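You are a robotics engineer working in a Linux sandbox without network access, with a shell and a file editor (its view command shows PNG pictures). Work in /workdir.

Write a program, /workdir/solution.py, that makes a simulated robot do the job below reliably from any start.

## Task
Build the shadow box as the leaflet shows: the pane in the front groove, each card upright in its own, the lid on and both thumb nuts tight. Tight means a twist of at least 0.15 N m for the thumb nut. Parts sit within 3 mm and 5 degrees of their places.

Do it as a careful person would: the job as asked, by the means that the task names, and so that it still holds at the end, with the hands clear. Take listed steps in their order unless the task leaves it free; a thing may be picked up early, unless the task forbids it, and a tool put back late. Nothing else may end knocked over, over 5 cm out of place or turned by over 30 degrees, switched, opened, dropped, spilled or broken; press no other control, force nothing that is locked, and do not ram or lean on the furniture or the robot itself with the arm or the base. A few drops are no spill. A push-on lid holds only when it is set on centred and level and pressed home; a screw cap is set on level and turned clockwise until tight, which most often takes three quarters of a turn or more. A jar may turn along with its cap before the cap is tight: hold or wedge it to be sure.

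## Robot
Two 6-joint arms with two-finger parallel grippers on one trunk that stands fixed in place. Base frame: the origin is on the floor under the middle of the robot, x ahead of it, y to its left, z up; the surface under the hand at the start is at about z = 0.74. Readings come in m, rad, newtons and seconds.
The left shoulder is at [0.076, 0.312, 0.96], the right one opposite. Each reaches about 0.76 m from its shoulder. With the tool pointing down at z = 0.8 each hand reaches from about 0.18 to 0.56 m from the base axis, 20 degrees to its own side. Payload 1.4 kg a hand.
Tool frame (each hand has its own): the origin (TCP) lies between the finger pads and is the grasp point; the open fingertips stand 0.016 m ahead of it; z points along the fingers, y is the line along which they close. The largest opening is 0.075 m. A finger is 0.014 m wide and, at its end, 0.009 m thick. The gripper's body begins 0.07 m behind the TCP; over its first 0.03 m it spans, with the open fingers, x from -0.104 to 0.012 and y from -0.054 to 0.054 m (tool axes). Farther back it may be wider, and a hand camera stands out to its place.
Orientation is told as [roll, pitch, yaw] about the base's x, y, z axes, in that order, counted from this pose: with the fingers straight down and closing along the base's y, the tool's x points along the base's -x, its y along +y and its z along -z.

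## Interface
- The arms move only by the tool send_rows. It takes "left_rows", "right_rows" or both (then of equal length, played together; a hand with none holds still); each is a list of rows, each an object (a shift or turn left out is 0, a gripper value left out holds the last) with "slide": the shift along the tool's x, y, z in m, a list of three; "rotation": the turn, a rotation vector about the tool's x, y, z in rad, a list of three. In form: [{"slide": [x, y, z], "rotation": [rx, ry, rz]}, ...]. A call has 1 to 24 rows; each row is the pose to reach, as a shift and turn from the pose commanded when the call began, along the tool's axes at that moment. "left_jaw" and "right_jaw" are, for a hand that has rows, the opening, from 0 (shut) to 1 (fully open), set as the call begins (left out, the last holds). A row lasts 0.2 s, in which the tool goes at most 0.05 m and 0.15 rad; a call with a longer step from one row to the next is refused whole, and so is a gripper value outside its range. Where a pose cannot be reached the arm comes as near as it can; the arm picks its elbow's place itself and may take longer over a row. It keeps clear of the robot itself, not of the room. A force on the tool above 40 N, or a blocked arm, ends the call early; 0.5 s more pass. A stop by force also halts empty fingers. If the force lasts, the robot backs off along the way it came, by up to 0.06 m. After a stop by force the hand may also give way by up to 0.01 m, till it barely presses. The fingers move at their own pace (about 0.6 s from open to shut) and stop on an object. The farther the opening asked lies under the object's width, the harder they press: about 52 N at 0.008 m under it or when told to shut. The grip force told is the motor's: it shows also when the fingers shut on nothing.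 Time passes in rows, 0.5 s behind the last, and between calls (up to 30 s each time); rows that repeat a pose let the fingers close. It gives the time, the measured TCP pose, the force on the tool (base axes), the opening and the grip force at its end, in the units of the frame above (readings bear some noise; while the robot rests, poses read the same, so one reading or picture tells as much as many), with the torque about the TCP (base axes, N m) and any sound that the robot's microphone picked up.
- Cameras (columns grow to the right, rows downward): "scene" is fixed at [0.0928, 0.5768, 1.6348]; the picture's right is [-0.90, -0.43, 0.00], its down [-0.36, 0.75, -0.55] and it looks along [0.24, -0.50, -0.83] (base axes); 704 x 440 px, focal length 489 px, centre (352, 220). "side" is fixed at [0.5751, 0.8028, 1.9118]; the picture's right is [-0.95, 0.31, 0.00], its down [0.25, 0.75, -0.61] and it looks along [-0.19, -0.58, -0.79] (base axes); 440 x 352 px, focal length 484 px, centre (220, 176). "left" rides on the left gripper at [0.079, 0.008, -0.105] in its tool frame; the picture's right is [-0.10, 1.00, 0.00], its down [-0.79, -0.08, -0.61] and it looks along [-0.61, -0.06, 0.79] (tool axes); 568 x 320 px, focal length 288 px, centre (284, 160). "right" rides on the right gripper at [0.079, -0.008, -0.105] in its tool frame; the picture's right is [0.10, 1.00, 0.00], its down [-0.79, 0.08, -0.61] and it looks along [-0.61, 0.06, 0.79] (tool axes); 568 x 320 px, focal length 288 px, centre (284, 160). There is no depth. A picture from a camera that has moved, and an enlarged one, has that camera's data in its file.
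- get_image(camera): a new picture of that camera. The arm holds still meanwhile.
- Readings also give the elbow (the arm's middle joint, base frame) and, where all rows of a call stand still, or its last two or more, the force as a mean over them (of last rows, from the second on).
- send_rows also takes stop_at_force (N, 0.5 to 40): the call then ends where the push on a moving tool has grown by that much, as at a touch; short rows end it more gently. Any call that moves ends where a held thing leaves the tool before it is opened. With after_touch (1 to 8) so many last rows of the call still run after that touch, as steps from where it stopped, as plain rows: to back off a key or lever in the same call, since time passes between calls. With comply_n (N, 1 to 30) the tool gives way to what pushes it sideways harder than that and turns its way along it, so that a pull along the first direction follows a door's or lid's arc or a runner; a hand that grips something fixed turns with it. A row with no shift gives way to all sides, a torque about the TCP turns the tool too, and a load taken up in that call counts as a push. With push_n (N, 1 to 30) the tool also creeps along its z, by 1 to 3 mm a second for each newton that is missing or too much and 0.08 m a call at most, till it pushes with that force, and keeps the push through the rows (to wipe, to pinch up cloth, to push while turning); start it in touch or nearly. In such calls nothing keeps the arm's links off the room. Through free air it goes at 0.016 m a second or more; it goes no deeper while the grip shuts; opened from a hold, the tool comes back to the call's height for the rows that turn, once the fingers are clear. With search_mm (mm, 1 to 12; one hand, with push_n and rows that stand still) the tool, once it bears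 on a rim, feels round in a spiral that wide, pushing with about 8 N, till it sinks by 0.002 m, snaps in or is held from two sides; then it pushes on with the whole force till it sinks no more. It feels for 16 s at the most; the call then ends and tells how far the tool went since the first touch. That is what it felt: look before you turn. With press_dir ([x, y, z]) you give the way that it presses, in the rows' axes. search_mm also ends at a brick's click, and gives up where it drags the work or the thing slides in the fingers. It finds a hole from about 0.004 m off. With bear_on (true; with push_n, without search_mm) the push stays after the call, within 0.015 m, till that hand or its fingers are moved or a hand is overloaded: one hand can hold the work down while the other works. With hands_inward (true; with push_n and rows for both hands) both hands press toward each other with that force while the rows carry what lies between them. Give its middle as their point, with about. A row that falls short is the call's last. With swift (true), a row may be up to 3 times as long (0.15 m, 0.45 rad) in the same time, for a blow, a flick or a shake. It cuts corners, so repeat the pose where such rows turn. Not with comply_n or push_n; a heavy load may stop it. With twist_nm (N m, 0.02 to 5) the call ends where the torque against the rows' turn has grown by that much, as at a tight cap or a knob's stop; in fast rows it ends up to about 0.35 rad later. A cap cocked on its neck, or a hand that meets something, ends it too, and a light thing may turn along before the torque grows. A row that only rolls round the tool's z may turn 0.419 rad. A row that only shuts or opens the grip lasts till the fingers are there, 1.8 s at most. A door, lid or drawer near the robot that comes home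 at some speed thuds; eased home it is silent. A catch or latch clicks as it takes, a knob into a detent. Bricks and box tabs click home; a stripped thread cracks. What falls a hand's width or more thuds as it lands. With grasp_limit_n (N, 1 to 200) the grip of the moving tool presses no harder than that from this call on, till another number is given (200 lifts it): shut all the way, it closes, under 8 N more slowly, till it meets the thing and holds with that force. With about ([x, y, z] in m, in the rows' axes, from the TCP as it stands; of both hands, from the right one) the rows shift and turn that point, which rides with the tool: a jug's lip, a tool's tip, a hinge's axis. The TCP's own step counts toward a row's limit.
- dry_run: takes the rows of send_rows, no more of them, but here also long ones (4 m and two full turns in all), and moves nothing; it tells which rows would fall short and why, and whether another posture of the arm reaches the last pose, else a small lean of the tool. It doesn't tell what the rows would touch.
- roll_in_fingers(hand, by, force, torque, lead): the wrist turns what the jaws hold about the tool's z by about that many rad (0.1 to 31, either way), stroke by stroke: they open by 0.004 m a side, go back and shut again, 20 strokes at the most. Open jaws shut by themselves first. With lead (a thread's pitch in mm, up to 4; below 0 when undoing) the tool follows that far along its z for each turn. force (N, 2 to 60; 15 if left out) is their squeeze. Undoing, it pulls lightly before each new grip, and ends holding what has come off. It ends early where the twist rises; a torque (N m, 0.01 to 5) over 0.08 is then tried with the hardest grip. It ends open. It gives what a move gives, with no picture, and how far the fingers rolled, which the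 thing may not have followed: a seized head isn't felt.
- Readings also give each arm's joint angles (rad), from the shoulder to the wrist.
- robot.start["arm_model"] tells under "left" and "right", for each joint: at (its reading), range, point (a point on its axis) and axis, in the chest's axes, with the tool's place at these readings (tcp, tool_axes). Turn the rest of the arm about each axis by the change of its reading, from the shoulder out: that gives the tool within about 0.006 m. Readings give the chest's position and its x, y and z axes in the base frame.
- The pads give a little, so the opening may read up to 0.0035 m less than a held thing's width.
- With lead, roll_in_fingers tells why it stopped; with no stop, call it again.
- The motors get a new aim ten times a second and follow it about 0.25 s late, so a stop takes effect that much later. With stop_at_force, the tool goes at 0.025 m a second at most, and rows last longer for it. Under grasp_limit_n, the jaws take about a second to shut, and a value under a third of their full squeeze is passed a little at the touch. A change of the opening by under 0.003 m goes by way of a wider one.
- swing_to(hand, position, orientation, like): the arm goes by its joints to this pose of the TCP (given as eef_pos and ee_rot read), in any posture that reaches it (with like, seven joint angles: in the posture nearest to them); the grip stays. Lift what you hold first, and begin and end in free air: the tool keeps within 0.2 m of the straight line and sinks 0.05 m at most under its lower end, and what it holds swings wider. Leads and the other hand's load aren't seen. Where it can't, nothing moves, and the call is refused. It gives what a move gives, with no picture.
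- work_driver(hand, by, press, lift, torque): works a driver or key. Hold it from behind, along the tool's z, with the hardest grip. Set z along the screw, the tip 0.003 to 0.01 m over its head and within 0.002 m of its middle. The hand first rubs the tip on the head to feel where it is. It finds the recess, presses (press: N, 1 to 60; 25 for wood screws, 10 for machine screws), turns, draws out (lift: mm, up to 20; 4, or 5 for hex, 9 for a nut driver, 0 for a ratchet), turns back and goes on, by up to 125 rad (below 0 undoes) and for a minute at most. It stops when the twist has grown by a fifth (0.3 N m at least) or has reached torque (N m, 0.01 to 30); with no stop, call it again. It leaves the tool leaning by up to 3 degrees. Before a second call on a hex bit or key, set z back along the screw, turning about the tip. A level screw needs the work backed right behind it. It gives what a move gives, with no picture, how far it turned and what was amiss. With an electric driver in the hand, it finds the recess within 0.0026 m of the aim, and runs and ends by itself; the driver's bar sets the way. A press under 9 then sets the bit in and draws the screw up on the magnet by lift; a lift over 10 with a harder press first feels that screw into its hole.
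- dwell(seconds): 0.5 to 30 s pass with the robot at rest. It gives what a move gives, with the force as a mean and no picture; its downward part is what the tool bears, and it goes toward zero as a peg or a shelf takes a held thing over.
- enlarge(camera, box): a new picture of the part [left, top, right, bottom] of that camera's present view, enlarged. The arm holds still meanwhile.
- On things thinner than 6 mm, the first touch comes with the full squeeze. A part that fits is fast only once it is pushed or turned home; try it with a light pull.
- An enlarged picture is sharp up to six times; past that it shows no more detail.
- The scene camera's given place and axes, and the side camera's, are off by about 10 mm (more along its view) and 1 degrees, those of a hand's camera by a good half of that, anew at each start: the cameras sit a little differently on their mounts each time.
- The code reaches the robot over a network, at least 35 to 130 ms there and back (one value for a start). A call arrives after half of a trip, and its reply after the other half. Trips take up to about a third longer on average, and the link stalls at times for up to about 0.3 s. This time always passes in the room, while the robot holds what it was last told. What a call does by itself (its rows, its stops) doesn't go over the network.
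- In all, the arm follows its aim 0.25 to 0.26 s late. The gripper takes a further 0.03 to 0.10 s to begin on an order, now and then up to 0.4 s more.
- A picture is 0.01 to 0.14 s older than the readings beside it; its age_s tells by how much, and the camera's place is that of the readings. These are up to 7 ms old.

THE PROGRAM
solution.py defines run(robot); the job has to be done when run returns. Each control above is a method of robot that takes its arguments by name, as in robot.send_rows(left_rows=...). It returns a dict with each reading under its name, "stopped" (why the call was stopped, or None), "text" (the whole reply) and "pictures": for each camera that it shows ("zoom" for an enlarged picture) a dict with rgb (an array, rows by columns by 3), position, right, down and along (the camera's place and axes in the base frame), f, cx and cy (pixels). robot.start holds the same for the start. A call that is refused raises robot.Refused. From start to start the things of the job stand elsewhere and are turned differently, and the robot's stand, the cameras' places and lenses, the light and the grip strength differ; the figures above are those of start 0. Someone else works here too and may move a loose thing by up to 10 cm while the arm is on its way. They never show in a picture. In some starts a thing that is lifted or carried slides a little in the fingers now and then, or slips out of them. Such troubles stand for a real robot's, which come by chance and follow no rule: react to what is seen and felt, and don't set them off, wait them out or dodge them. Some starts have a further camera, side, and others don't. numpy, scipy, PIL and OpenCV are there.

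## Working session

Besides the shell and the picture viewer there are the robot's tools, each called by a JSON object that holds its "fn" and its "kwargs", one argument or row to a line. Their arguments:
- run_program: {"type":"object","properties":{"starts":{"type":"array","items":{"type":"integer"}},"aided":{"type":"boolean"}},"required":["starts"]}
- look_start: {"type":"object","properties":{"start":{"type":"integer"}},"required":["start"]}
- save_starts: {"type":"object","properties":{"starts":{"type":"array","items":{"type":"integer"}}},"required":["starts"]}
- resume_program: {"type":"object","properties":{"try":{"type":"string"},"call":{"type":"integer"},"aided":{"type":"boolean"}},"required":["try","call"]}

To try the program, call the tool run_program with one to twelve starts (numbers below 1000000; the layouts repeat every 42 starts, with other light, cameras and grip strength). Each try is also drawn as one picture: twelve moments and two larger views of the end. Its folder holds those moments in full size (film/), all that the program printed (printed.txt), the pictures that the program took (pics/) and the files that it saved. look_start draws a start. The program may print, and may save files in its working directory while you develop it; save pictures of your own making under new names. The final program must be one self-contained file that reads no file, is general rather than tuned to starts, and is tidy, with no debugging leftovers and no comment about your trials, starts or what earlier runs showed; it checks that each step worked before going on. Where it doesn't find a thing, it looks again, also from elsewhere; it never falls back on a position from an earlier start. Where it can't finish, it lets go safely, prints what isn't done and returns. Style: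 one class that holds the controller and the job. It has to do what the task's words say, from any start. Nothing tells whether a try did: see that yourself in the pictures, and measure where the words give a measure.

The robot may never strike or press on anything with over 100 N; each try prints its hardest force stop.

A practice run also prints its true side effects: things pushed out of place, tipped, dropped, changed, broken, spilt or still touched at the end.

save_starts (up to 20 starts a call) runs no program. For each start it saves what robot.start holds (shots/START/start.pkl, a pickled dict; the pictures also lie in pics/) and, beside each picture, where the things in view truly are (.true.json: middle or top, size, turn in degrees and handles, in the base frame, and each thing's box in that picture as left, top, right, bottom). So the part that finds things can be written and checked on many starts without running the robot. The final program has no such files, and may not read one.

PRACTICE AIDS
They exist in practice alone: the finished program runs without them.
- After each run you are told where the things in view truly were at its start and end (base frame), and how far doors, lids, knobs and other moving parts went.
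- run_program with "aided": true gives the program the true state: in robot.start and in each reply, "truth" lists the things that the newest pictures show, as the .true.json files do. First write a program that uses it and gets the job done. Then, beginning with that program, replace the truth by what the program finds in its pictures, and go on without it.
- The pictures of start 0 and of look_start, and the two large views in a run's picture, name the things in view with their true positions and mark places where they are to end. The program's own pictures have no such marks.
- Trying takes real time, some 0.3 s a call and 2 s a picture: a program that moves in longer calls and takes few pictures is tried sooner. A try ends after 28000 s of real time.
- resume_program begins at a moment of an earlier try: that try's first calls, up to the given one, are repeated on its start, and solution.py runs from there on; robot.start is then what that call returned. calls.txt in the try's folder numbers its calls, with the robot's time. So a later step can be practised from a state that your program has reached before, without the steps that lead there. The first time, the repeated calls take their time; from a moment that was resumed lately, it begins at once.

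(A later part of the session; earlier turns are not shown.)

```bash
cd /workdir; cat src/h_sight.py src/i_plan.py
```

```text
    # ------------------------------------------------------------ seeing

    def look(self, hand, around=None):
        """A view from the hand's camera, enlarged to just show the points, if any are given."""
        pose, lens = self.tool(hand) @ self.mount[hand], self.robot.start['pictures'][hand]
        size, scale = np.array(lens['rgb'].shape[1::-1]), 1.0
        if around is not None:
            whole = SimpleNamespace(pose=pose, f=lens['f'], centre=np.array([lens['cx'], lens['cy']]))
            pixels = np.clip(project(whole, around), 0, size)
            scale = max(((np.ptp(pixels, axis=0) + 24) / size).max(), 0.2)
        if scale > 0.85:
            reply = self.robot.get_image(camera=hand)
        else:
            corner = np.clip((pixels.min(0) + pixels.max(0) - size * scale) / 2, 0, size * (1 - scale))
            reply = self.robot.enlarge(camera=hand, box=np.r_[corner, corner + size * scale].tolist())
        view = make_view(*reply['pictures'].values(), pose, self.gains[hand])
        view.hand, view.motors, view.opening = hand, self.joints(hand) - self.offsets[hand], self.opening(hand)
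        view.arms = [self.arm(hand)[2]] + self.arm(hand)[-2:] + self.arm(OTHER[hand])
        view.blockers = view.arms
        return view

    def corners(self, *names):
        return np.vstack([apply(self.pose(name), np.vstack(self.things[name].shape.solids)) for name in names])

    def find(self, name, views, guesses, sigma=UPRIGHT, tries=3, parts=None):
        """The best fit of a thing and its riders to the views, begun at the likeliest of the guesses."""
        parts = parts or self.parts(name)
        parts = [part for part in parts if part[0].opaque] or parts
        for view in views:
            view.blockers = view.arms + [(TRUNK, SAME)] + self.placed(self.family(name))
        starts = likely_poses(views, parts, guesses, tries) if len(guesses) > tries and parts[0][0].opaque else guesses
        if not len(starts):
            return fit([], parts, guesses[0], sigma)
        pixel = np.median([np.linalg.norm(starts[0][:3, 3] - view.pose[:3, 3]) / view.f for view in views])
        first = np.clip((20 if sigma is ANY_WAY else 8) * MM / pixel, 6, 24)
        reaches = (*np.geomspace(first, 4, 3 + (first > 12)).round(), 3, 2)
        return best_of(fit(views, parts, start, sigma, reaches, level(start) if sigma is UPRIGHT else start)
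                       for start in starts)

    def viewpoints(self, hand, target, also=(), wanted=0.04):
        """Free and reachable poses from which the hand's camera sees the point just past the fingers."""
        low, high = (0, 12 * DEG, 0.24, -90 * DEG, -22 * DEG), (360 * DEG, 68 * DEG, 0.54, 90 * DEG, 22 * DEG)
        bearing, slant, distance, roll, pan = np.random.default_rng(0).uniform(low, high, (40000, 5)).T
        sight = turn(z=bearing + np.pi / 2) @ turn(x=np.pi - slant)
        cameras = shift(*target) @ sight @ shift(z=-distance) @ turn(z=roll) @ turn(x=-14 * DEG, y=pan)
        tools = cameras @ inverse(self.mount[hand])
        joints, room = self.reach(hand, tools)
        good = np.flatnonzero((room > 0.1) & (tools[:, 2, 2] < -0.4) & (joints[:, 1] > -1.0))
        free = self.space(hand, WIDEST, also=also)(joints[good])
        good = good[free >= min(wanted, np.sort(free)[-30:].min(initial=wanted).clip(0.02))][:1200]
        odd = np.square(pan / (22 * DEG)) + 3 * np.maximum(tools[:, 2, 2] + 0.7, 0) + np.maximum(abs(joints[:, 0] - 0.3) - 1, 0)
        return SimpleNamespace(tools=tools[good], joints=joints[good], sight=sight[good, :3, 2],
                               distance=distance[good], odd=odd[good])

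    def look_from(self, hand, tool, around=None):
        self.travel(hand, tool, None if self.family(hand) else WIDEST)
        self.play(hand, [self.aim[hand]])
        return self.look(hand, around)

    def overview(self, hand, place):
        x, y, lean, inward = place
        return self.look_from(hand, standing(x, -y * SIDE[hand], inward * DEG * SIDE[hand], 1.0) @ DOWN @ turn(y=lean * DEG))

    def table_poses(self, step=8 * MM, turns=np.arange(0, 360, 10) * DEG):
        return standing(*grid(np.arange(0.14, 0.66, step), np.arange(-0.54, 0.38, step), turns).T)

    def poses_near(self, pose, radius, step, turns):
        x, y, yaw = grid(*[np.arange(-radius, radius + step / 2, step)] * 2, turns).T
        return shift(x, y) @ pose @ turn(z=yaw)

    # ------------------------------------------------------------ calibration and survey

    def calibrate_mount(self, hand, views):
        """Finds how the camera sits on the hand from where it shows the open fingers."""
        own = [SimpleNamespace(**{**vars(view), 'pose': self.mount[hand], 'blockers': [(ARM[2][1], SAME)]})
               for view in views if view.hand == hand]
        parts = fingers(own[0].opening)
        start = likely_poses(own, parts, shift(*grid(*[np.arange(-15, 16, 2) * MM] * 3).T), 1)[0]
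        found = fit(own, parts, start, [10 * MM] * 3 + [0.15 * DEG] * 3, (14, 9, 6, 4, 4), SAME)
        if found.share < 0.3:
            raise Stuck(f'the {hand} camera does not show the fingers')
        self.mount[hand] = inverse(found.pose) @ self.mount[hand]

    def aim_views(self, views):
        """Gives views the camera poses that follow from the calibration."""
        for view in views:
            joints = view.motors + self.offsets[view.hand]
            view.pose = link_poses(view.hand, joints)[2] @ self.mount[view.hand]
            view.arms = view.arms[3:]
            own = arm_parts(view.hand, joints, view.opening)
            view.arms = [own[2]] + own[-2:] + view.arms

    def calibrate_joints(self, views, radius):
        """Finds each joint's offset, and the box, such that all views agree on where the box stands."""
        box, corners = self.pose('box'), grid((-0.089, 0.089), (-0.056, 0.056), (0, BOX_TOP * MM))
        guesses = self.poses_near(box, radius, radius / 8, np.arange(-8, 9, 4) * DEG)
        fits = [(view, best_of([self.find('box', [view], guesses, ANY_WAY, 2), self.find('box', [view], [box], ANY_WAY)]))
                for view in views]
        seen = [(view, project(view, apply(found.pose, corners))) for view, found in fits
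                if found.share > 0.42 and found.count > 60]
        prior = np.r_[np.tile([0.8, 0.6, 0.6, 1.6, 1.5, 2.5], 2) * DEG, np.tile([0.6 * MM] * 3 + [0.25 * DEG] * 3, 2)]

        def unpack(x):
            offsets, mounts = (x[:24] * prior).reshape(2, 2, 6)
            return (dict(zip(SIDE, offsets)), {hand: self.mount[hand] @ step_pose(m) for hand, m in zip(SIDE, mounts)},
                    box @ standing(x[24] * MM, x[25] * MM, x[26] * DEG, 0))

        def misses(x):
            offsets, mounts, pose = unpack(x)
            errors = []
            for view, pixels in seen:
                camera = link_poses(view.hand, view.motors + offsets[view.hand])[2] @ mounts[view.hand]
                errors.append(project(SimpleNamespace(pose=camera, f=view.f, centre=view.centre),
                                      apply(pose, corners)) - pixels)
            return np.reshape(errors, (-1, 16))

        x, weights = np.zeros(27), np.ones(len(seen))
        for scale in (8, 4, 2, 1.5):
            x = least_squares(lambda y: np.r_[(misses(y) * weights[:, None]).ravel(), y[:24], y[24:] / 50], x).x
            errors = np.sqrt(np.mean(misses(x) ** 2, axis=1))
            weights = 1 / (1 + (errors / scale) ** 2)
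        self.offsets, self.mount, box = unpack(x)
        self.put('box', box)
        self.aim_views(views)
        return [view for (view, _), error in zip(seen, errors) if error < 2]

    def find_box(self, views):
        """A first idea of where the box stands, before the arms are calibrated."""
        parts = [(SHAPES['box'], SAME), (SHAPES['studs'], SAME)]
        best = (0, None)
        for guess in likely_poses(views, parts[:1], self.table_poses(12 * MM, np.arange(0, 360, 15) * DEG), 6):
            near = self.poses_near(guess, 0.04, 8 * MM, np.arange(-10, 11, 5) * DEG)
            fits = [self.find('box', [view], near, ANY_WAY, 1, parts) for view in views]
            found = max(fits, key=lambda f: f.count * f.share ** 2)
            if found.share > 0.45:
                best = max(best, (sum(f.count * f.share ** 2 for f in fits), found.pose), key=lambda pair: pair[0])
        if best[1] is not None:
            self.put('box', level(best[1]))
            self.put('studs', self.pose('box'), 'box')

    def calibrate(self):
        """Looks at the box from many postures of each arm. Gives the views."""
        views = [self.overview(hand, OVERVIEWS[0]) for hand in SIDE]
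        for place in OVERVIEWS[1:]:
            views += [self.overview(hand, place) for hand in SIDE]
            for hand in SIDE:
                self.calibrate_mount(hand, views)
            self.aim_views(views)
            self.find_box(views)
            if 'box' in self.things:
                break
        else:
            raise Stuck('the box was not found')
        for _ in range(3):
            for hand in SIDE:
                self.park(OTHER[hand])
                options = self.viewpoints(hand, apply(self.pose('box'), [0, 0, 0.07]))
                plain = np.argsort(options.odd + 10 * np.maximum(options.distance - 0.46, 0))[:250]
                features = np.c_[options.joints * [1, 1, 1, 1, 1.5, 0.6], options.sight][plain]
                for index in sorted(plain[spread_out(features, 6)[1:]], key=lambda k: options.joints[k, 5]):
                    views.append(self.look_from(hand, options.tools[index]))
            self.calibrate_joints(views, 0.048)
            agreeing = [view.hand for view in self.calibrate_joints(views, 0.008)]
            if min(agreeing.count(hand) for hand in SIDE) >= 4:
                return views
        raise Stuck('the arms could not be calibrated on the box')

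    def mat_edge(self, views, strips):
        """The index of the last of these rows of points that lies on the mat."""
        mat, seen = np.zeros(len(strips)), np.full(len(strips), 3.0)
        for view in views:
            pixels = project(view, strips)
            sight = in_frame(view, pixels) * (1 - sample(covered(view, view.arms + self.placed()), pixels))
            mat += (likeness(MAT, sample(view.image, pixels)) * sight).sum(1)
            seen += sight.sum(1)
        return np.argmax(np.cumsum(mat / seen - 0.25))

    def find_room(self, views):
        """Finds the table's near edge, the wall beyond the mat's right edge, and the leaflet."""
        xs, ys = np.arange(0.28, 0.05, -0.01), np.arange(-0.38, -0.8, -0.01)
        across = grid(xs, np.arange(-0.35, 0.25, 0.02), (TABLE,)).reshape(len(xs), -1, 3)
        lengthwise = grid(np.arange(0.25, 0.56, 0.02), ys, (TABLE,)).reshape(-1, len(ys), 3).swapaxes(0, 1)
        self.table_edge = xs[self.mat_edge(views, across)]
        self.unseen = [slab((-1, 2), (-2, min(ys[self.mat_edge(views, lengthwise)] - 0.01, -0.435)), (0, 2))]
        guesses = grid(np.arange(0.54, 0.8, 0.008), np.arange(-0.35, 0.3, 0.015), np.arange(-105, -74, 3) * DEG)
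        for view in views:
            view.blockers = view.arms + self.placed()
        leaflet = likely_poses(views, [(SHAPES['leaflet'], SAME)], standing(*guesses.T), 1)
        if leaflet:
            self.put('leaflet', leaflet[0])
        else:
            self.unseen.append(slab((0.68, 2), (-2, 2), (0, 1.03)))

    def seek(self, name, views):
        """Seeks a thing on the table, clear of the others: round its last place if it had one, else everywhere."""
        step, new = (4 if name in NUTS else 8) * MM, name not in self.things
        if new:
            shape, sheets = SHAPES[name.split()[-1]], HOLDERS.get(name, ())
            parts = [(shape, SAME)] + [(SHAPES[sheet], slot) for sheet, slot in zip(sheets, IN_SLOTS)]
            guesses = self.table_poses(step, np.arange(0, TURNS.get(name, 360), 9) * DEG)
        else:
            parts, turns = self.parts(name), np.arange(-63, 64, 9) * (name not in NUTS)
            guesses = self.poses_near(level(self.pose(name)), 0.136, step, np.unique(turns) * DEG)
        taken, middle = blocks_of(self.placed(self.family(name))), np.array([[0, 0, 0.003, 0.013]])
        found = self.find(name, views, guesses[clearance(moved_balls(guesses, middle), taken) > 0], parts=parts)
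        alone = best_of(self.find(name, [view], [found.pose], BETWEEN_HANDS, parts=parts) for view in views)
        if not trusted(alone) or colour_score(views, parts, found.pose[None])[0] < 0.2:
            return False
        if new or gap(found.pose, self.pose(name))[0] > 0.025:
            self.homes[name] = level(found.pose)
        self.put(name, found.pose, shape=parts[0][0])
        for sheet, slot in zip(HOLDERS.get(name, ()) * new, IN_SLOTS):
            self.put(sheet, found.pose @ slot, name)
        return True

    def refind(self, name, views):
        """The best fit of a thing that stands on the table, near where it is thought to be."""
        found = self.find(name, views, [self.pose(name)])
        if found.share < 0.45:
            near = self.poses_near(self.pose(name), 40 * MM, 4 * MM, np.arange(-9, 10, 3) * DEG * (name not in NUTS))
            return clearly_better(found, self.find(name, views, near, tries=2))
        return found

    def locate(self, name, views):
        """Corrects the pose of a thing that stands on the table. False if the views do not show it."""
        found = self.refind(name, views)
        if trusted(found):
            self.put(name, found.pose)
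        return trusted(found) or self.seek(name, views)

    def hunt(self, name):
        """Looks for a thing that has left its place, from one overview after another."""
        views = []
        for place in OVERVIEWS:
            views += [self.overview(hand, place) for hand in self.free_hands()]
            if self.seek(name, views):
                return
        raise Stuck(f'the {name} was not found again')

    def survey(self):
        """Calibrates the arms and finds everything."""
        views, missing = self.calibrate(), [*HOLDERS, 'lid', *NUTS]
        fresh = views[:4]
        for place in (*OVERVIEWS[2:], None):
            missing = [name for name in missing if not self.seek(name, views if name in NUTS else fresh)]
            if not missing:
                return self.find_room(views)
            if place:
                views += [self.overview(hand, place) for hand in SIDE]
                fresh += views[-2:]
        raise Stuck('not found: ' + ', '.join(missing))

    # ------------------------------------------------------------ planning

    def ease(self, hand, poses, moves, grips):
        """For each pose of a thing and each grip, the least room that the arm has, and leaves the other, in these moves."""
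        tools = [(poses @ move)[..., None, :, :] @ grips for move in moves]
        wrist = tools[-1][..., :2, :] @ inverse(WRIST_TO_TCP)[:, 3]
        apart = np.linalg.norm(wrist - shoulder(OTHER[hand])[:2, 3], axis=-1)
        return np.min([np.clip(2.5 * (apart - 0.27), 0.04, AMPLE), *(self.reach(hand, tool)[1] for tool in tools)], axis=0)

    def pick_merits(self, hand, name):
        """How well each grip suits for taking the thing when its turn has come, the box aside."""
        kind, pose = KINDS[name], self.pose(name)
        tools, trunk = pose @ kind.grips, self.room[1:2]
        joints = joints_for(hand, tools)[0]
        balls, as_read = (arm_balls(hand, angles, kind.opening) for angles in (joints, joints - self.offsets[hand]))
        things = blocks_of(self.placed(['leaflet', *self.family('box'), *STEPS[:STEPS.index(name) + 1]]))
        merits = np.min([self.ease(hand, pose, LIFT, kind.grips), 20 * clearance(balls, things),
                         10 * clearance(balls, self.fixtures()[2:]) - 0.04, 8 * clearance(as_read, trunk) + 0.05,
                         12 * clearance(as_read[:, -2 * len(FINGER_BALLS[1]):], trunk) - 0.09], axis=0)
        eyes = (shift(z=HOVER) @ tools @ self.mount[hand])[:, :3, 3]
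        return merits + 0.05 * in_sight(eyes, pose[None, :3, 3], trunk)

    def merits(self, hand, name, boxes, picks):
        """For each pose of the box, seat and grip: how well the hand can bring the thing to that seat."""
        kind, usable = KINDS[name], np.flatnonzero(picks > 0.02)
        balls = arm_balls(hand, joints_for(hand, self.pose(name) @ kind.grips[usable])[0], kind.opening)
        in_box = moved_balls(inverse(boxes), balls.reshape(-1, 4)).reshape(len(boxes), *balls.shape)
        taking = np.minimum(picks[usable], 20 * clearance(in_box, [BOX_BLOCK]) + 0.05)
        seats = boxes[:, None] @ kind.seats
        if name in NUTS:
            by_tilt = self.ease(hand, seats, kind.moves, kind.grips[:len(NUT_TILTS)])
            placing = np.minimum(by_tilt, by_tilt[..., :1])[..., usable % len(NUT_TILTS)]
        else:
            placing = self.ease(hand, seats, kind.moves, kind.grips[usable])
        merits = np.full((len(boxes), len(kind.seats), len(picks)), -1.0, np.float32)
        merits[..., usable] = np.minimum(placing, taking[:, None]) - kind.awkward[usable]
        return merits

    def options(self, name):
        """For each hand, seat and grip: how well the thing can be brought to its place as things stand."""
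        return np.array([self.merits(hand, name, self.pose('box')[None], self.pick_merits(hand, name))[0] for hand in SIDE])

    def choose(self, name, failures):
        """The best hand and grip for a thing, and the seats open to it. A nut leaves the other one a stud that suits."""
        table, seats = self.options(name), KINDS[name].seats
        if name in NUTS:
            ends = seats[:, 0, 3] > 0
            if name == NUTS[0]:
                second = self.options(NUTS[1])
                end = max((False, True), key=lambda e: min(table[:, ends == e].max(), second[:, ends != e].max() + 0.02))
            else:
                end = self.things[NUTS[0]].offset[0, 3] < 0
            table, seats = table[:, ends == end], seats[ends == end]
        if table.max() < -0.05:
            raise Stuck(f'the {name} or its place is out of reach')
        for hand, grip in failures:
            table[list(SIDE).index(hand), :, [gap(grip, other)[1] < 0.1 for other in KINDS[name].grips]] -= 0.08
        hand, _, grip = np.unravel_index(table.argmax(), table.shape)
        return list(SIDE)[hand], KINDS[name].grips[grip], seats

    def box_merits(self, boxes):
        """How well all that is still to be done can be done with the box at these poses."""
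        tasks = {}
        for name in STEPS[len(self.done):]:
            picks = {hand: self.pick_merits(hand, name) for hand in SIDE}
            short = max(EASY + 0.05 - max(map(np.max, picks.values())), 0)
            best = np.max([self.merits(hand, name, boxes, picks[hand] + short).max(2) for hand in SIDE], axis=0)
            tasks[name] = best.reshape(len(boxes), 2, -1).max(2)
        nuts = [tasks.pop(name) for name in NUTS if name in tasks]
        merits = [task.max(1) for task in tasks.values()] + [np.minimum(nuts[0], nuts[-1][:, ::-1]).max(1)]
        return 0.8 * np.min(merits, axis=0) + 0.2 * np.mean(merits, axis=0)

    def holder_merits(self, name, poses):
        """How well the farthest sheet can be lifted from the holder at these poses."""
        sheet = [sheet for sheet in HOLDERS[name] if self.things[sheet].on == name][-1]
        kind, places = KINDS[sheet], poses @ self.things[sheet].offset
        return np.max([(self.ease(hand, places, LIFT, kind.grips) - kind.awkward).max(1) for hand in SIDE], axis=0) + 0.05

    def plan_shove(self, name, targets, merits_of):
        """The hand, grip and target with which sliding a thing over the table gains the most; None if it gains nothing."""
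        kind, start, blocks = KINDS[name], level(self.pose(name)), self.obstacles(self.family(name))[1:]
        points = np.vstack([apply(offset, shape.points) for shape, offset in self.parts(name)])
        outline = np.c_[points[spread_out(points * [1, 1, 0.2], 150)], np.zeros(150)]
        margin = min(12 * MM, clearance(moved_balls(start, outline), blocks) - 2 * MM)
        there = moved_balls(targets, outline)
        targets = targets[(clearance(there, blocks) > margin) & (there[..., 0].min(1) > self.table_edge - 0.01)]
        effort = np.linalg.norm(targets[:, :3, 3] - start[:3, 3], axis=1) + 0.06 * abs(wrap(yaw_of(targets) - yaw_of(start)))
        gains = merits_of(targets) - merits_of(start[None]) - 0.15 * effort
        for index in np.argsort(-gains)[:(gains > 0.01).sum()]:
            way = along(start, targets[index], np.linspace(0, 1, 12))
            if clearance(moved_balls(way, outline), blocks).min() < margin:
                continue
            options = []
            for hand in self.free_hands():
                merits = np.minimum(self.ease(hand, way, LIFT[:1], kind.grips).min(0),
                                    self.ease(hand, start, LIFT, kind.grips)) - kind.awkward
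                for grip in np.argsort(-merits)[:min((merits > 0.03).sum(), 6)]:
                    joints = joints_for(hand, way @ kind.grips[grip])[0]
                    if abs(np.diff(joints, axis=0)).max() < 0.5 and clearance(arm_balls(hand, joints, kind.opening), blocks).min() > 0.01:
                        options.append((merits[grip], hand, grip))
            if options:
                _, hand, grip = max(options)
                return hand, kind.grips[grip], targets[index]
        return None

    def plan_box(self):
        if not self.done and self.box_merits(self.pose('box')[None])[0] < EASY:
            places = grid(np.arange(0.26, 0.47, 0.02), np.arange(-0.18, 0.11, 0.02), np.arange(0, 360, 15) * DEG)
            return self.plan_shove('box', standing(*places.T), self.box_merits)
        return None

    def plan_holder(self, name):
        if self.family(name)[1:] and self.holder_merits(name, self.pose(name)[None])[0] < (0.03 if self.done else EASY):
            targets = self.poses_near(self.homes[name], 0.044, 5.5 * MM, np.linspace(-25, 25, 11) * DEG)
            targets = targets[np.linalg.norm(targets[:, :3, 3] - self.homes[name][:3, 3], axis=1) < 44.5 * MM]
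            return self.plan_shove(name, targets, lambda poses: self.holder_merits(name, poses))
        return None
```

```bash
cd /workdir; cat src/j_job.py
```

```text
    # ------------------------------------------------------------ taking and placing

    def approach(self, hand, name, grip):
        tool = self.pose(name) @ grip
        self.make_way(hand, [self.raised(hand, tool, 0.13), tool])
        return self.travel(hand, self.raised(hand, tool, HOVER), KINDS[name].opening)

    def grasp(self, hand, name, grip):
        """Looks at the thing from just above it, and grips it. False if the hand does not hold it then."""
        kind, stand, expected = KINDS[name], self.things[name].on or name, self.pose(name)
        if not self.approach(hand, name, grip):
            return False
        if not self.locate(stand, [self.look(hand)]):
            self.hunt(stand)
            if not (close(expected, self.pose(name)) and self.approach(hand, name, grip)):
                return False
        if not close(expected, self.pose(name)):
            return False
        goal = self.pose(name) @ grip
        self.settle(hand, shift(z=0.024) @ goal, 4 * MM)
        if self.slide(hand, goal, stop_at_force=12) and self.settle(hand, goal, 2 * MM):
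            self.set_jaws(hand, 0)
            if kind.widths[0] < self.opening(hand) < kind.widths[1]:
                off = step_between(self.tool(hand), goal) * [1, 0, 1, 0, 1, 0]
                self.put(name, self.tool(hand) @ step_pose(off) @ inverse(grip), hand)
                self.taken_from[hand] = self.pose(name)
                return True
            self.set_jaws(hand, kind.opening)
        self.rise(hand, HOVER)
        return False

    def release(self, hand, name, pose, on=None):
        """Lets go of the thing, which then lies at this pose, and lifts the hand off."""
        self.put(name, pose, on)
        self.set_jaws(hand, 16 * MM if name in SHEETS else KINDS[name].opening)
        self.rise(hand, 0.06)

    def shove(self, name, plan):
        """Slides the box or a holder over the table to where the plan wants it."""
        hand, grip, target = plan
        self.make_way(hand, [self.pose(name) @ grip, target @ grip])
        if not self.grasp(hand, name, grip):
            return
        lift = shift(z=12 * MM * (name == 'box'))
        self.slide(hand, lift @ self.tool(hand), 0.006)
        self.slide(hand, lift @ target @ grip, 0.008)
        self.settle(hand, lift @ target @ grip, 3 * MM)
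        self.slide(hand, inverse(lift) @ self.tool(hand), 0.006)
        self.release(hand, name, level(self.pose(name)))
        if not self.locate(name, [self.look(hand)]):
            self.hunt(name)

    def arrange(self):
        """Brings the far sheets and the box within easy reach."""
        for _ in range(4):
            plans = 0
            for name in (*HOLDERS, 'box'):
                plan = self.plan_box() if name == 'box' else self.plan_holder(name)
                if plan:
                    self.shove(name, plan)
                    plans += 1
            if not plans:
                return

    def best_seat(self, hand, name, seats):
        """The one of the seats that the hand reaches best as it holds the thing; at a nut it has to stand upright too."""
        grips = [inverse(self.things[name].offset)]
        if name in NUTS:
            grips.append(turn(z=yaw_of(grips[0] @ DOWN)) @ ON_NUT)
        rooms = [self.reach(hand, self.pose('box') @ seats @ move @ grip)[1] for move in KINDS[name].moves for grip in grips]
        return seats[np.min(rooms, axis=0).argmax()]

    def watch(self, hand, name, seat, anew=False):
        """Sends the other hand to where its camera shows the box and the thing (anew: not where it is)."""
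        other, tool, self.watched = OTHER[hand], self.tool(hand), None
        marks = [apply(self.pose(part), sparse(self.things[part].shape.points, 16)) for part in (name, 'box')]
        lowest = joints_for(hand, self.over(name, seat, 0) if self.family(hand) else tool)[0]
        options = self.viewpoints(other, np.mean(marks, axis=(0, 1)), self.keep_out(hand, lowest[None]), 0.025)
        eyes = (options.tools @ self.mount[other])[:, :3, 3]
        seen = (in_sight(eyes, marks[0], blocks_of(self.arm(hand)))
                + in_sight(eyes, marks[1], blocks_of(arm_parts(hand, lowest, 0.02)) + self.room[1:2]))
        face_on = np.minimum(abs(options.sight @ tool[:3, 1]), 0.6)
        way = joint_way(options.joints, self.joints(other))
        merits = 1.5 * seen + face_on - 2 * abs(options.distance - 0.33) - 0.3 * (way + options.odd) - anew * (way < 0.1)
        while np.isfinite(merits).any():
            best = merits.argmax()
            if self.route(other, options.joints[best], WIDEST)[1] and self.travel(other, options.tools[best], WIDEST):
                break
            merits[joint_way(options.joints, options.joints[best]) < 0.12] = -np.inf
        self.play(other, [self.aim[other]])

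    def watched_box(self, view):
        """The box as the watching hand sees it, or as it saw it before more of it got hidden; None if it does not."""
        found, before = self.refind('box', [view]), self.watched
        if before and before.count > 1.4 * found.count and found.share > 0.2 and gap(before.pose, found.pose)[0] < 8 * MM:
            return before
        return found if trusted(found) else None

    def observe(self, hand, name):
        """Measures the box for this hand. Gives the views that show it, this hand's first, set to agree on it."""
        far, near = self.look(OTHER[hand], self.corners('box', name)), self.look(hand)
        before, self.watched = self.watched, self.watched_box(far)
        guess, sigma = self.watched.pose if self.watched else self.pose('box'), BETWEEN_HANDS
        if before and self.watched:
            guess, sigma = self.pose('box') @ inverse(before.pose) @ guess, BETWEEN_HANDS / 3
        near.box = self.find('box', [near], [guess], sigma)
        if not trusted(near.box):
            if not self.watched:
                return []
            near.box = fit([], [], guess, sigma)
        self.put('box', near.box.pose)
        if not self.watched:
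            return [near]
        far.pose = near.box.pose @ inverse(self.watched.pose) @ far.pose
        far.box = SimpleNamespace(pose=near.box.pose, firm=self.watched.firm)
        return [near, far]

    def gauge(self, hand, views):
        """The tool pose that the held thing seems to have in the views, however it has slid in the fingers."""
        held = self.find(hand, views, [self.tool(hand)], IN_FINGERS)
        if held.share < 0.4:
            x, z, angle = grid((-0.018, -0.006, 0.006, 0.018), (-0.005, 0.005, 0.015), np.arange(-24, 25, 8) * DEG).T
            slid = self.tool(hand) @ shift(x, 0, z) @ turn(y=angle)
            return clearly_better(held, self.find(hand, views, slid, IN_FINGERS, 6))
        return held

    def align(self, hand, name):
        """Measures the box, and how the hand holds the thing. False if either is not seen."""
        views = self.observe(hand, name)
        held = views and self.gauge(hand, views)
        if not held or not trusted(held):
            return False
        box, tool = self.pose('box'), held.pose
        if len(views) == 2:
            near, far = views
            box, tool = reconcile((near.box, fit([near], self.parts(hand), tool, IN_FINGERS, (3, 2))),
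                                  (far.box, fit([far], self.parts(hand), tool, ANY_WAY, (4, 3, 2))))
        self.put('box', box)
        self.put(name, tool @ self.things[name].offset, hand)
        return True

    def misfit(self, name, seat):
        """How far the thing's lower corners are off its seat: sideways at most, and above it at least and at most."""
        shape = self.things[name].shape
        corners = grid(*zip(shape.low[:2], shape.high[:2]), (0,)) * (name not in NUTS)
        off = apply(inverse(self.pose('box') @ seat) @ self.pose(name), corners) - corners
        return SimpleNamespace(aside=np.hypot(off[:, 0], off[:, 1]).max(), low=off[:, 2].min(), high=off[:, 2].max())

    def inspect(self, hand, name, seat, heights):
        """Measures how a thing that was let go sits in the box, given the heights (mm) at which it may be."""
        views = self.observe(hand, name)
        if views:
            fits = [self.find(name, views, [self.pose('box') @ seat @ shift(z=height * MM)], ON_SEAT) for height in heights]
            found = max(fits, key=lambda one: one.share + 0.06 * (one is fits[0]))
            if trusted(found):
                self.put(name, found.pose, 'box')
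                return self.misfit(name, seat)
        return None

    def seated(self, hand, name, seat, heights):
        """Whether the thing is seen to sit on its seat; the other hand looks from elsewhere before it says no."""
        for anew in (False, True):
            if anew:
                self.watch(hand, name, seat, anew)
            off = self.inspect(hand, name, seat, heights)
            self.put(name, self.pose('box') @ seat, 'box')
            if off and off.aside < 3 * MM and off.high < 2.5 * MM:
                return True
        return False

    def over(self, name, seat, height):
        """The tool pose that holds the thing so many mm above its seat."""
        return self.pose('box') @ seat @ shift(z=height * MM) @ inverse(self.things[name].offset)

    def fetch(self, name):
        """Picks the thing up. Gives the hand and the seats that are open to it."""
        failures = []
        for _ in range(6):
            self.arrange()
            hand, grip, seats = self.choose(name, failures)
            if self.grasp(hand, name, grip):
                self.rise(hand, 0.13)
                return hand, seats
            failures.append((hand, grip))
        raise Stuck(f'the {name} could not be picked up')

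    def centre(self, hand, name, seat, height, leeway):
        """Brings the held thing to that height (mm) straight above its seat. False if that cannot be seen to be so."""
        for attempt in range(7):
            box = self.pose('box')
            if not self.align(hand, name) or not close(box, self.pose('box')):
                return False
            off = self.misfit(name, seat)
            if off.aside < (leeway + 0.15 * attempt) * MM and off.high < (height + 4) * MM:
                return True
            self.slide(hand, self.over(name, seat, height), 0.006, stop_at_force=12)
            self.settle(hand, self.over(name, seat, height), MM)
        return False

    def lower(self, hand, name, seat, height):
        return self.slide(hand, self.over(name, seat, height), 0.005, stop_at_force=12)

    def set_down(self, name, lowering):
        """Fetches the thing and tries to lower it into place, backing off and looking anew after each miss."""
        hand, seats = self.fetch(name)
        clear = KINDS[name].moves[-1][2, 3]
        for attempt in range(6):
            seat = self.best_seat(hand, name, seats)
            hover = self.raised(hand, self.over(name, seat, clear / MM), 0.012)
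            self.make_way(hand, [hover])
            if not self.travel(hand, hover, step=0.025):
                continue
            self.watch(hand, name, seat, attempt % 2 == 1)
            if lowering(hand, name, seat):
                return hand, seat
            self.rise(hand, max(clear - self.misfit(name, seat).low, 0.005), step=0.008)
            if not self.locate('box', [self.look(OTHER[hand])]):
                self.hunt('box')
        raise Stuck(f'the {name} does not go into its place')

    # ------------------------------------------------------------ the steps of the leaflet

    def lower_sheet(self, hand, name, seat):
        if not self.centre(hand, name, seat, 105, 2.0):
            return False
        for height in (88, 55):
            if not (self.lower(hand, name, seat, height) and self.align(hand, name)):
                return False
            off = self.misfit(name, seat)
            if off.aside > 4.5 * MM or off.low > (height + 8) * MM:
                return False
        return self.lower(hand, name, seat, SHEET_DROP)

    def insert(self, name):
        """Slides a sheet down its groove; if it is not seen to be home then, presses it till it is felt to be."""
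        def tips_above(tool):
            return apply(inverse(self.pose(name)) @ tool, FINGERS[1].solids[0])[:, 2].min() - SHEET_HIGH * MM

        hand, seat = self.set_down(name, self.lower_sheet)
        grip = inverse(self.things[name].offset)
        self.release(hand, name, self.pose('box') @ seat, 'box')
        if self.seated(hand, name, seat, (0, 6, 12, 18)):
            return
        for _ in range(2):
            tool = self.pose(name) @ grip
            self.set_jaws(hand, 0)
            self.slide(hand, shift(z=-tips_above(tool) - 3 * MM) @ tool, 0.005, stop_at_force=10)
            height = tips_above(self.tool(hand))
            self.release(hand, name, self.pose(name), 'box')
            if height < 2.5 * MM:
                return
        raise Stuck(f'the {name} does not sit in its groove')

    def lower_lid(self, hand, name, seat):
        if not self.centre(hand, name, seat, 21, 1.2):
            return False
        self.lower(hand, name, seat, 0)
        held = self.gauge(hand, [self.look(hand)])
        if trusted(held):
            self.put(name, held.pose @ self.things[name].offset, hand)
        return trusted(held) and self.misfit(name, seat).high < 11 * MM

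    def put_lid_on(self, name):
        hand, seat = self.set_down(name, self.lower_lid)
        self.lower(hand, name, seat, -1)
        self.release(hand, name, self.pose('box') @ seat, 'box')
        if not self.seated(hand, name, seat, (0, 6)):
            raise Stuck('the lid does not lie on the box')

    def lower_nut(self, hand, name, seat):
        """Sets the nut on the stud, feeling for its tip if need be."""
        if not self.centre(hand, name, seat, 13, 1.2):
            return False
        self.lower(hand, name, seat, THREAD_START - 3)
        for feel in (False, True):
            if feel:
                self.feel_down(hand)
            if not self.align(hand, name):
                return False
            off = self.misfit(name, seat)
            if off.aside < 2 * MM and off.low < (THREAD_START + 1.5) * MM:
                return True
        return False

    def stroke_range(self, hand, seat):
        """The angles about the stud, from the seat's, between which the hand can turn the nut clockwise."""
        angles = np.arange(-60, 61) * 0.05
        joints, room = self.reach(hand, self.round_stud(seat, angles))
        free = self.space(hand, NUT_JAWS, self.family('box'))(joints)
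        blocked = np.flatnonzero((room < min(0.1, room[60])) | (free < min(0.02, free[60])))
        low, high = blocked[blocked < 60].max(initial=0) + 1, blocked[blocked > 60].min(initial=120) - 1
        middle = np.clip(60, min(low + 25, (low + high) // 2), max(high - 25, (low + high) // 2))
        return angles[min(high, middle + 25)], angles[max(low, middle - 25)]

    def round_stud(self, seat, angles):
        return self.pose('box') @ seat @ turn(z=angles) @ ON_NUT

    def angle_on(self, hand, seat):
        return yaw_of(inverse(self.pose('box') @ seat) @ self.tool(hand) @ DOWN)

    def roll(self, hand, seat, end, **options):
        """Turns the hand about the stud to that angle. Gives the angle turned, and whether it was stopped."""
        start = self.angle_on(hand, seat)
        path = joints_for(hand, self.round_stud(seat, np.linspace(start, end, 60)))[0]
        stopped = not self.play(hand, self.paced(hand, path, 0.025), **options)
        return start - self.angle_on(hand, seat), stopped

    def regrip(self, hand, name, seat, angle):
        """Lets go of the nut on its stud, turns the hand back to that angle and grips the nut again."""
        self.set_jaws(hand, NUT_JAWS)
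        self.roll(hand, seat, angle)
        self.locate('box', [self.look(hand)])
        self.settle(hand, self.round_stud(seat, angle), 2 * MM)
        self.set_jaws(hand, 0)
        if not KINDS[name].widths[0] < self.opening(hand) < KINDS[name].widths[1]:
            raise Slipped(hand, name)

    def tighten(self, hand, seat, start):
        """Turns the gripped nut slowly, bearing down so that the box stays put. True if the twist is reached."""
        path = joints_for(hand, self.round_stud(seat, start - np.r_[np.zeros(6), np.arange(1, 19) * 0.03]))[0]
        self.play(hand, path - path[0] + self.aim[hand], push_n=15, twist_nm=0.42)
        return 'torque' in (self.now['stopped'] or '')

    def screw_on(self, name):
        """Sets a nut on its stud and turns it down stroke by stroke till it is tight."""
        hand, seat = self.set_down(name, self.lower_nut)
        seat = seat @ turn(z=self.angle_on(hand, seat))
        self.park(OTHER[hand], self.keep_out(hand, joints_for(hand, self.round_stud(seat, np.linspace(-1.5, 1.5, 5)))[0]))
        stud = self.pose('box') @ seat
        self.slide(hand, stud @ turn(z=-0.6) @ inverse(stud) @ self.tool(hand))
        start, end = self.stroke_range(hand, seat)
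        total, stopped = 0.6, False
        while total < 9 * 2 * np.pi:
            height = max(THREAD_START * MM - total / (2 * np.pi) * PITCH, 0)
            self.put(name, self.pose('box') @ seat @ shift(z=height), 'box')
            self.regrip(hand, name, seat, start)
            if stopped and self.tighten(hand, seat, start):
                break
            turned, stopped = self.roll(hand, seat, end, twist_nm=0.2)
            total += max(turned, 0.5)
        else:
            raise Stuck(f'the {name} does not get tight')
        self.release(hand, name, self.pose('box') @ seat, 'box')
        self.watch(hand, name, seat)
        if not self.seated(hand, name, seat, (0, 5)):
            raise Stuck(f'the {name} is stuck above the lid')

    def recover(self, hand, name):
        """Finds a thing that has slipped out of the hand: a sheet back in its slot, anything else on the table."""
        self.release(hand, name, level(self.pose(name)))
        if name not in SHEETS:
            return self.hunt(name)
        holder = next(holder for holder, sheets in HOLDERS.items() if name in sheets)
        self.put(name, self.pose(holder) @ IN_SLOTS[HOLDERS[holder].index(name)], holder)
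        options = self.viewpoints(hand, apply(self.pose(name), [0, 0, 0.06]))
        view = self.look_from(hand, options.tools[np.argmin(options.odd + 3 * options.distance)])
        if not (self.locate(holder, [view]) and trusted(self.find(name, [view], [self.pose(name)], ON_SEAT))):
            raise Stuck(f'the {name} has fallen')

    def carry_out(self, name):
        """Does one step of the leaflet, anew if something slips out of a hand."""
        step = self.insert if name in SHEETS else self.screw_on if name in NUTS else self.put_lid_on
        for _ in range(4):
            try:
                return step(name)
            except Slipped as slip:
                self.recover(slip.hand, slip.name)
        raise Stuck(f'the {name} keeps slipping')

    def put_back(self, hand):
        """Sets down what the hand holds where it was taken from."""
        name = self.family(hand)[0]
        place = self.taken_from[hand] @ inverse(self.things[name].offset)
        hover = self.raised(hand, place, 0.035)
        self.rise(hand, 0.1)
        self.make_way(hand, [hover])
        if self.travel(hand, hover):
            self.settle(hand, hover)
            if not self.slide(hand, place, 0.005, stop_at_force=8):
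                self.feel_down(hand)
        else:
            self.slide(hand, shift(z=place[2, 3] - self.tool(hand)[2, 3]) @ self.tool(hand), 0.005, stop_at_force=8)
        self.release(hand, name, self.pose(name))

    def build(self):
        troubles = (Stuck, self.robot.Refused)
        try:
            self.survey()
            for name in STEPS[len(self.done):]:
                self.carry_out(name)
                self.done.append(name)
        except troubles as trouble:
            print(f'Stopped: {trouble}. Not done: {", ".join(STEPS[len(self.done):])}.')
        for hand in SIDE:
            with suppress(*troubles):
                if self.family(hand):
                    self.put_back(hand)
                self.park(hand)
```

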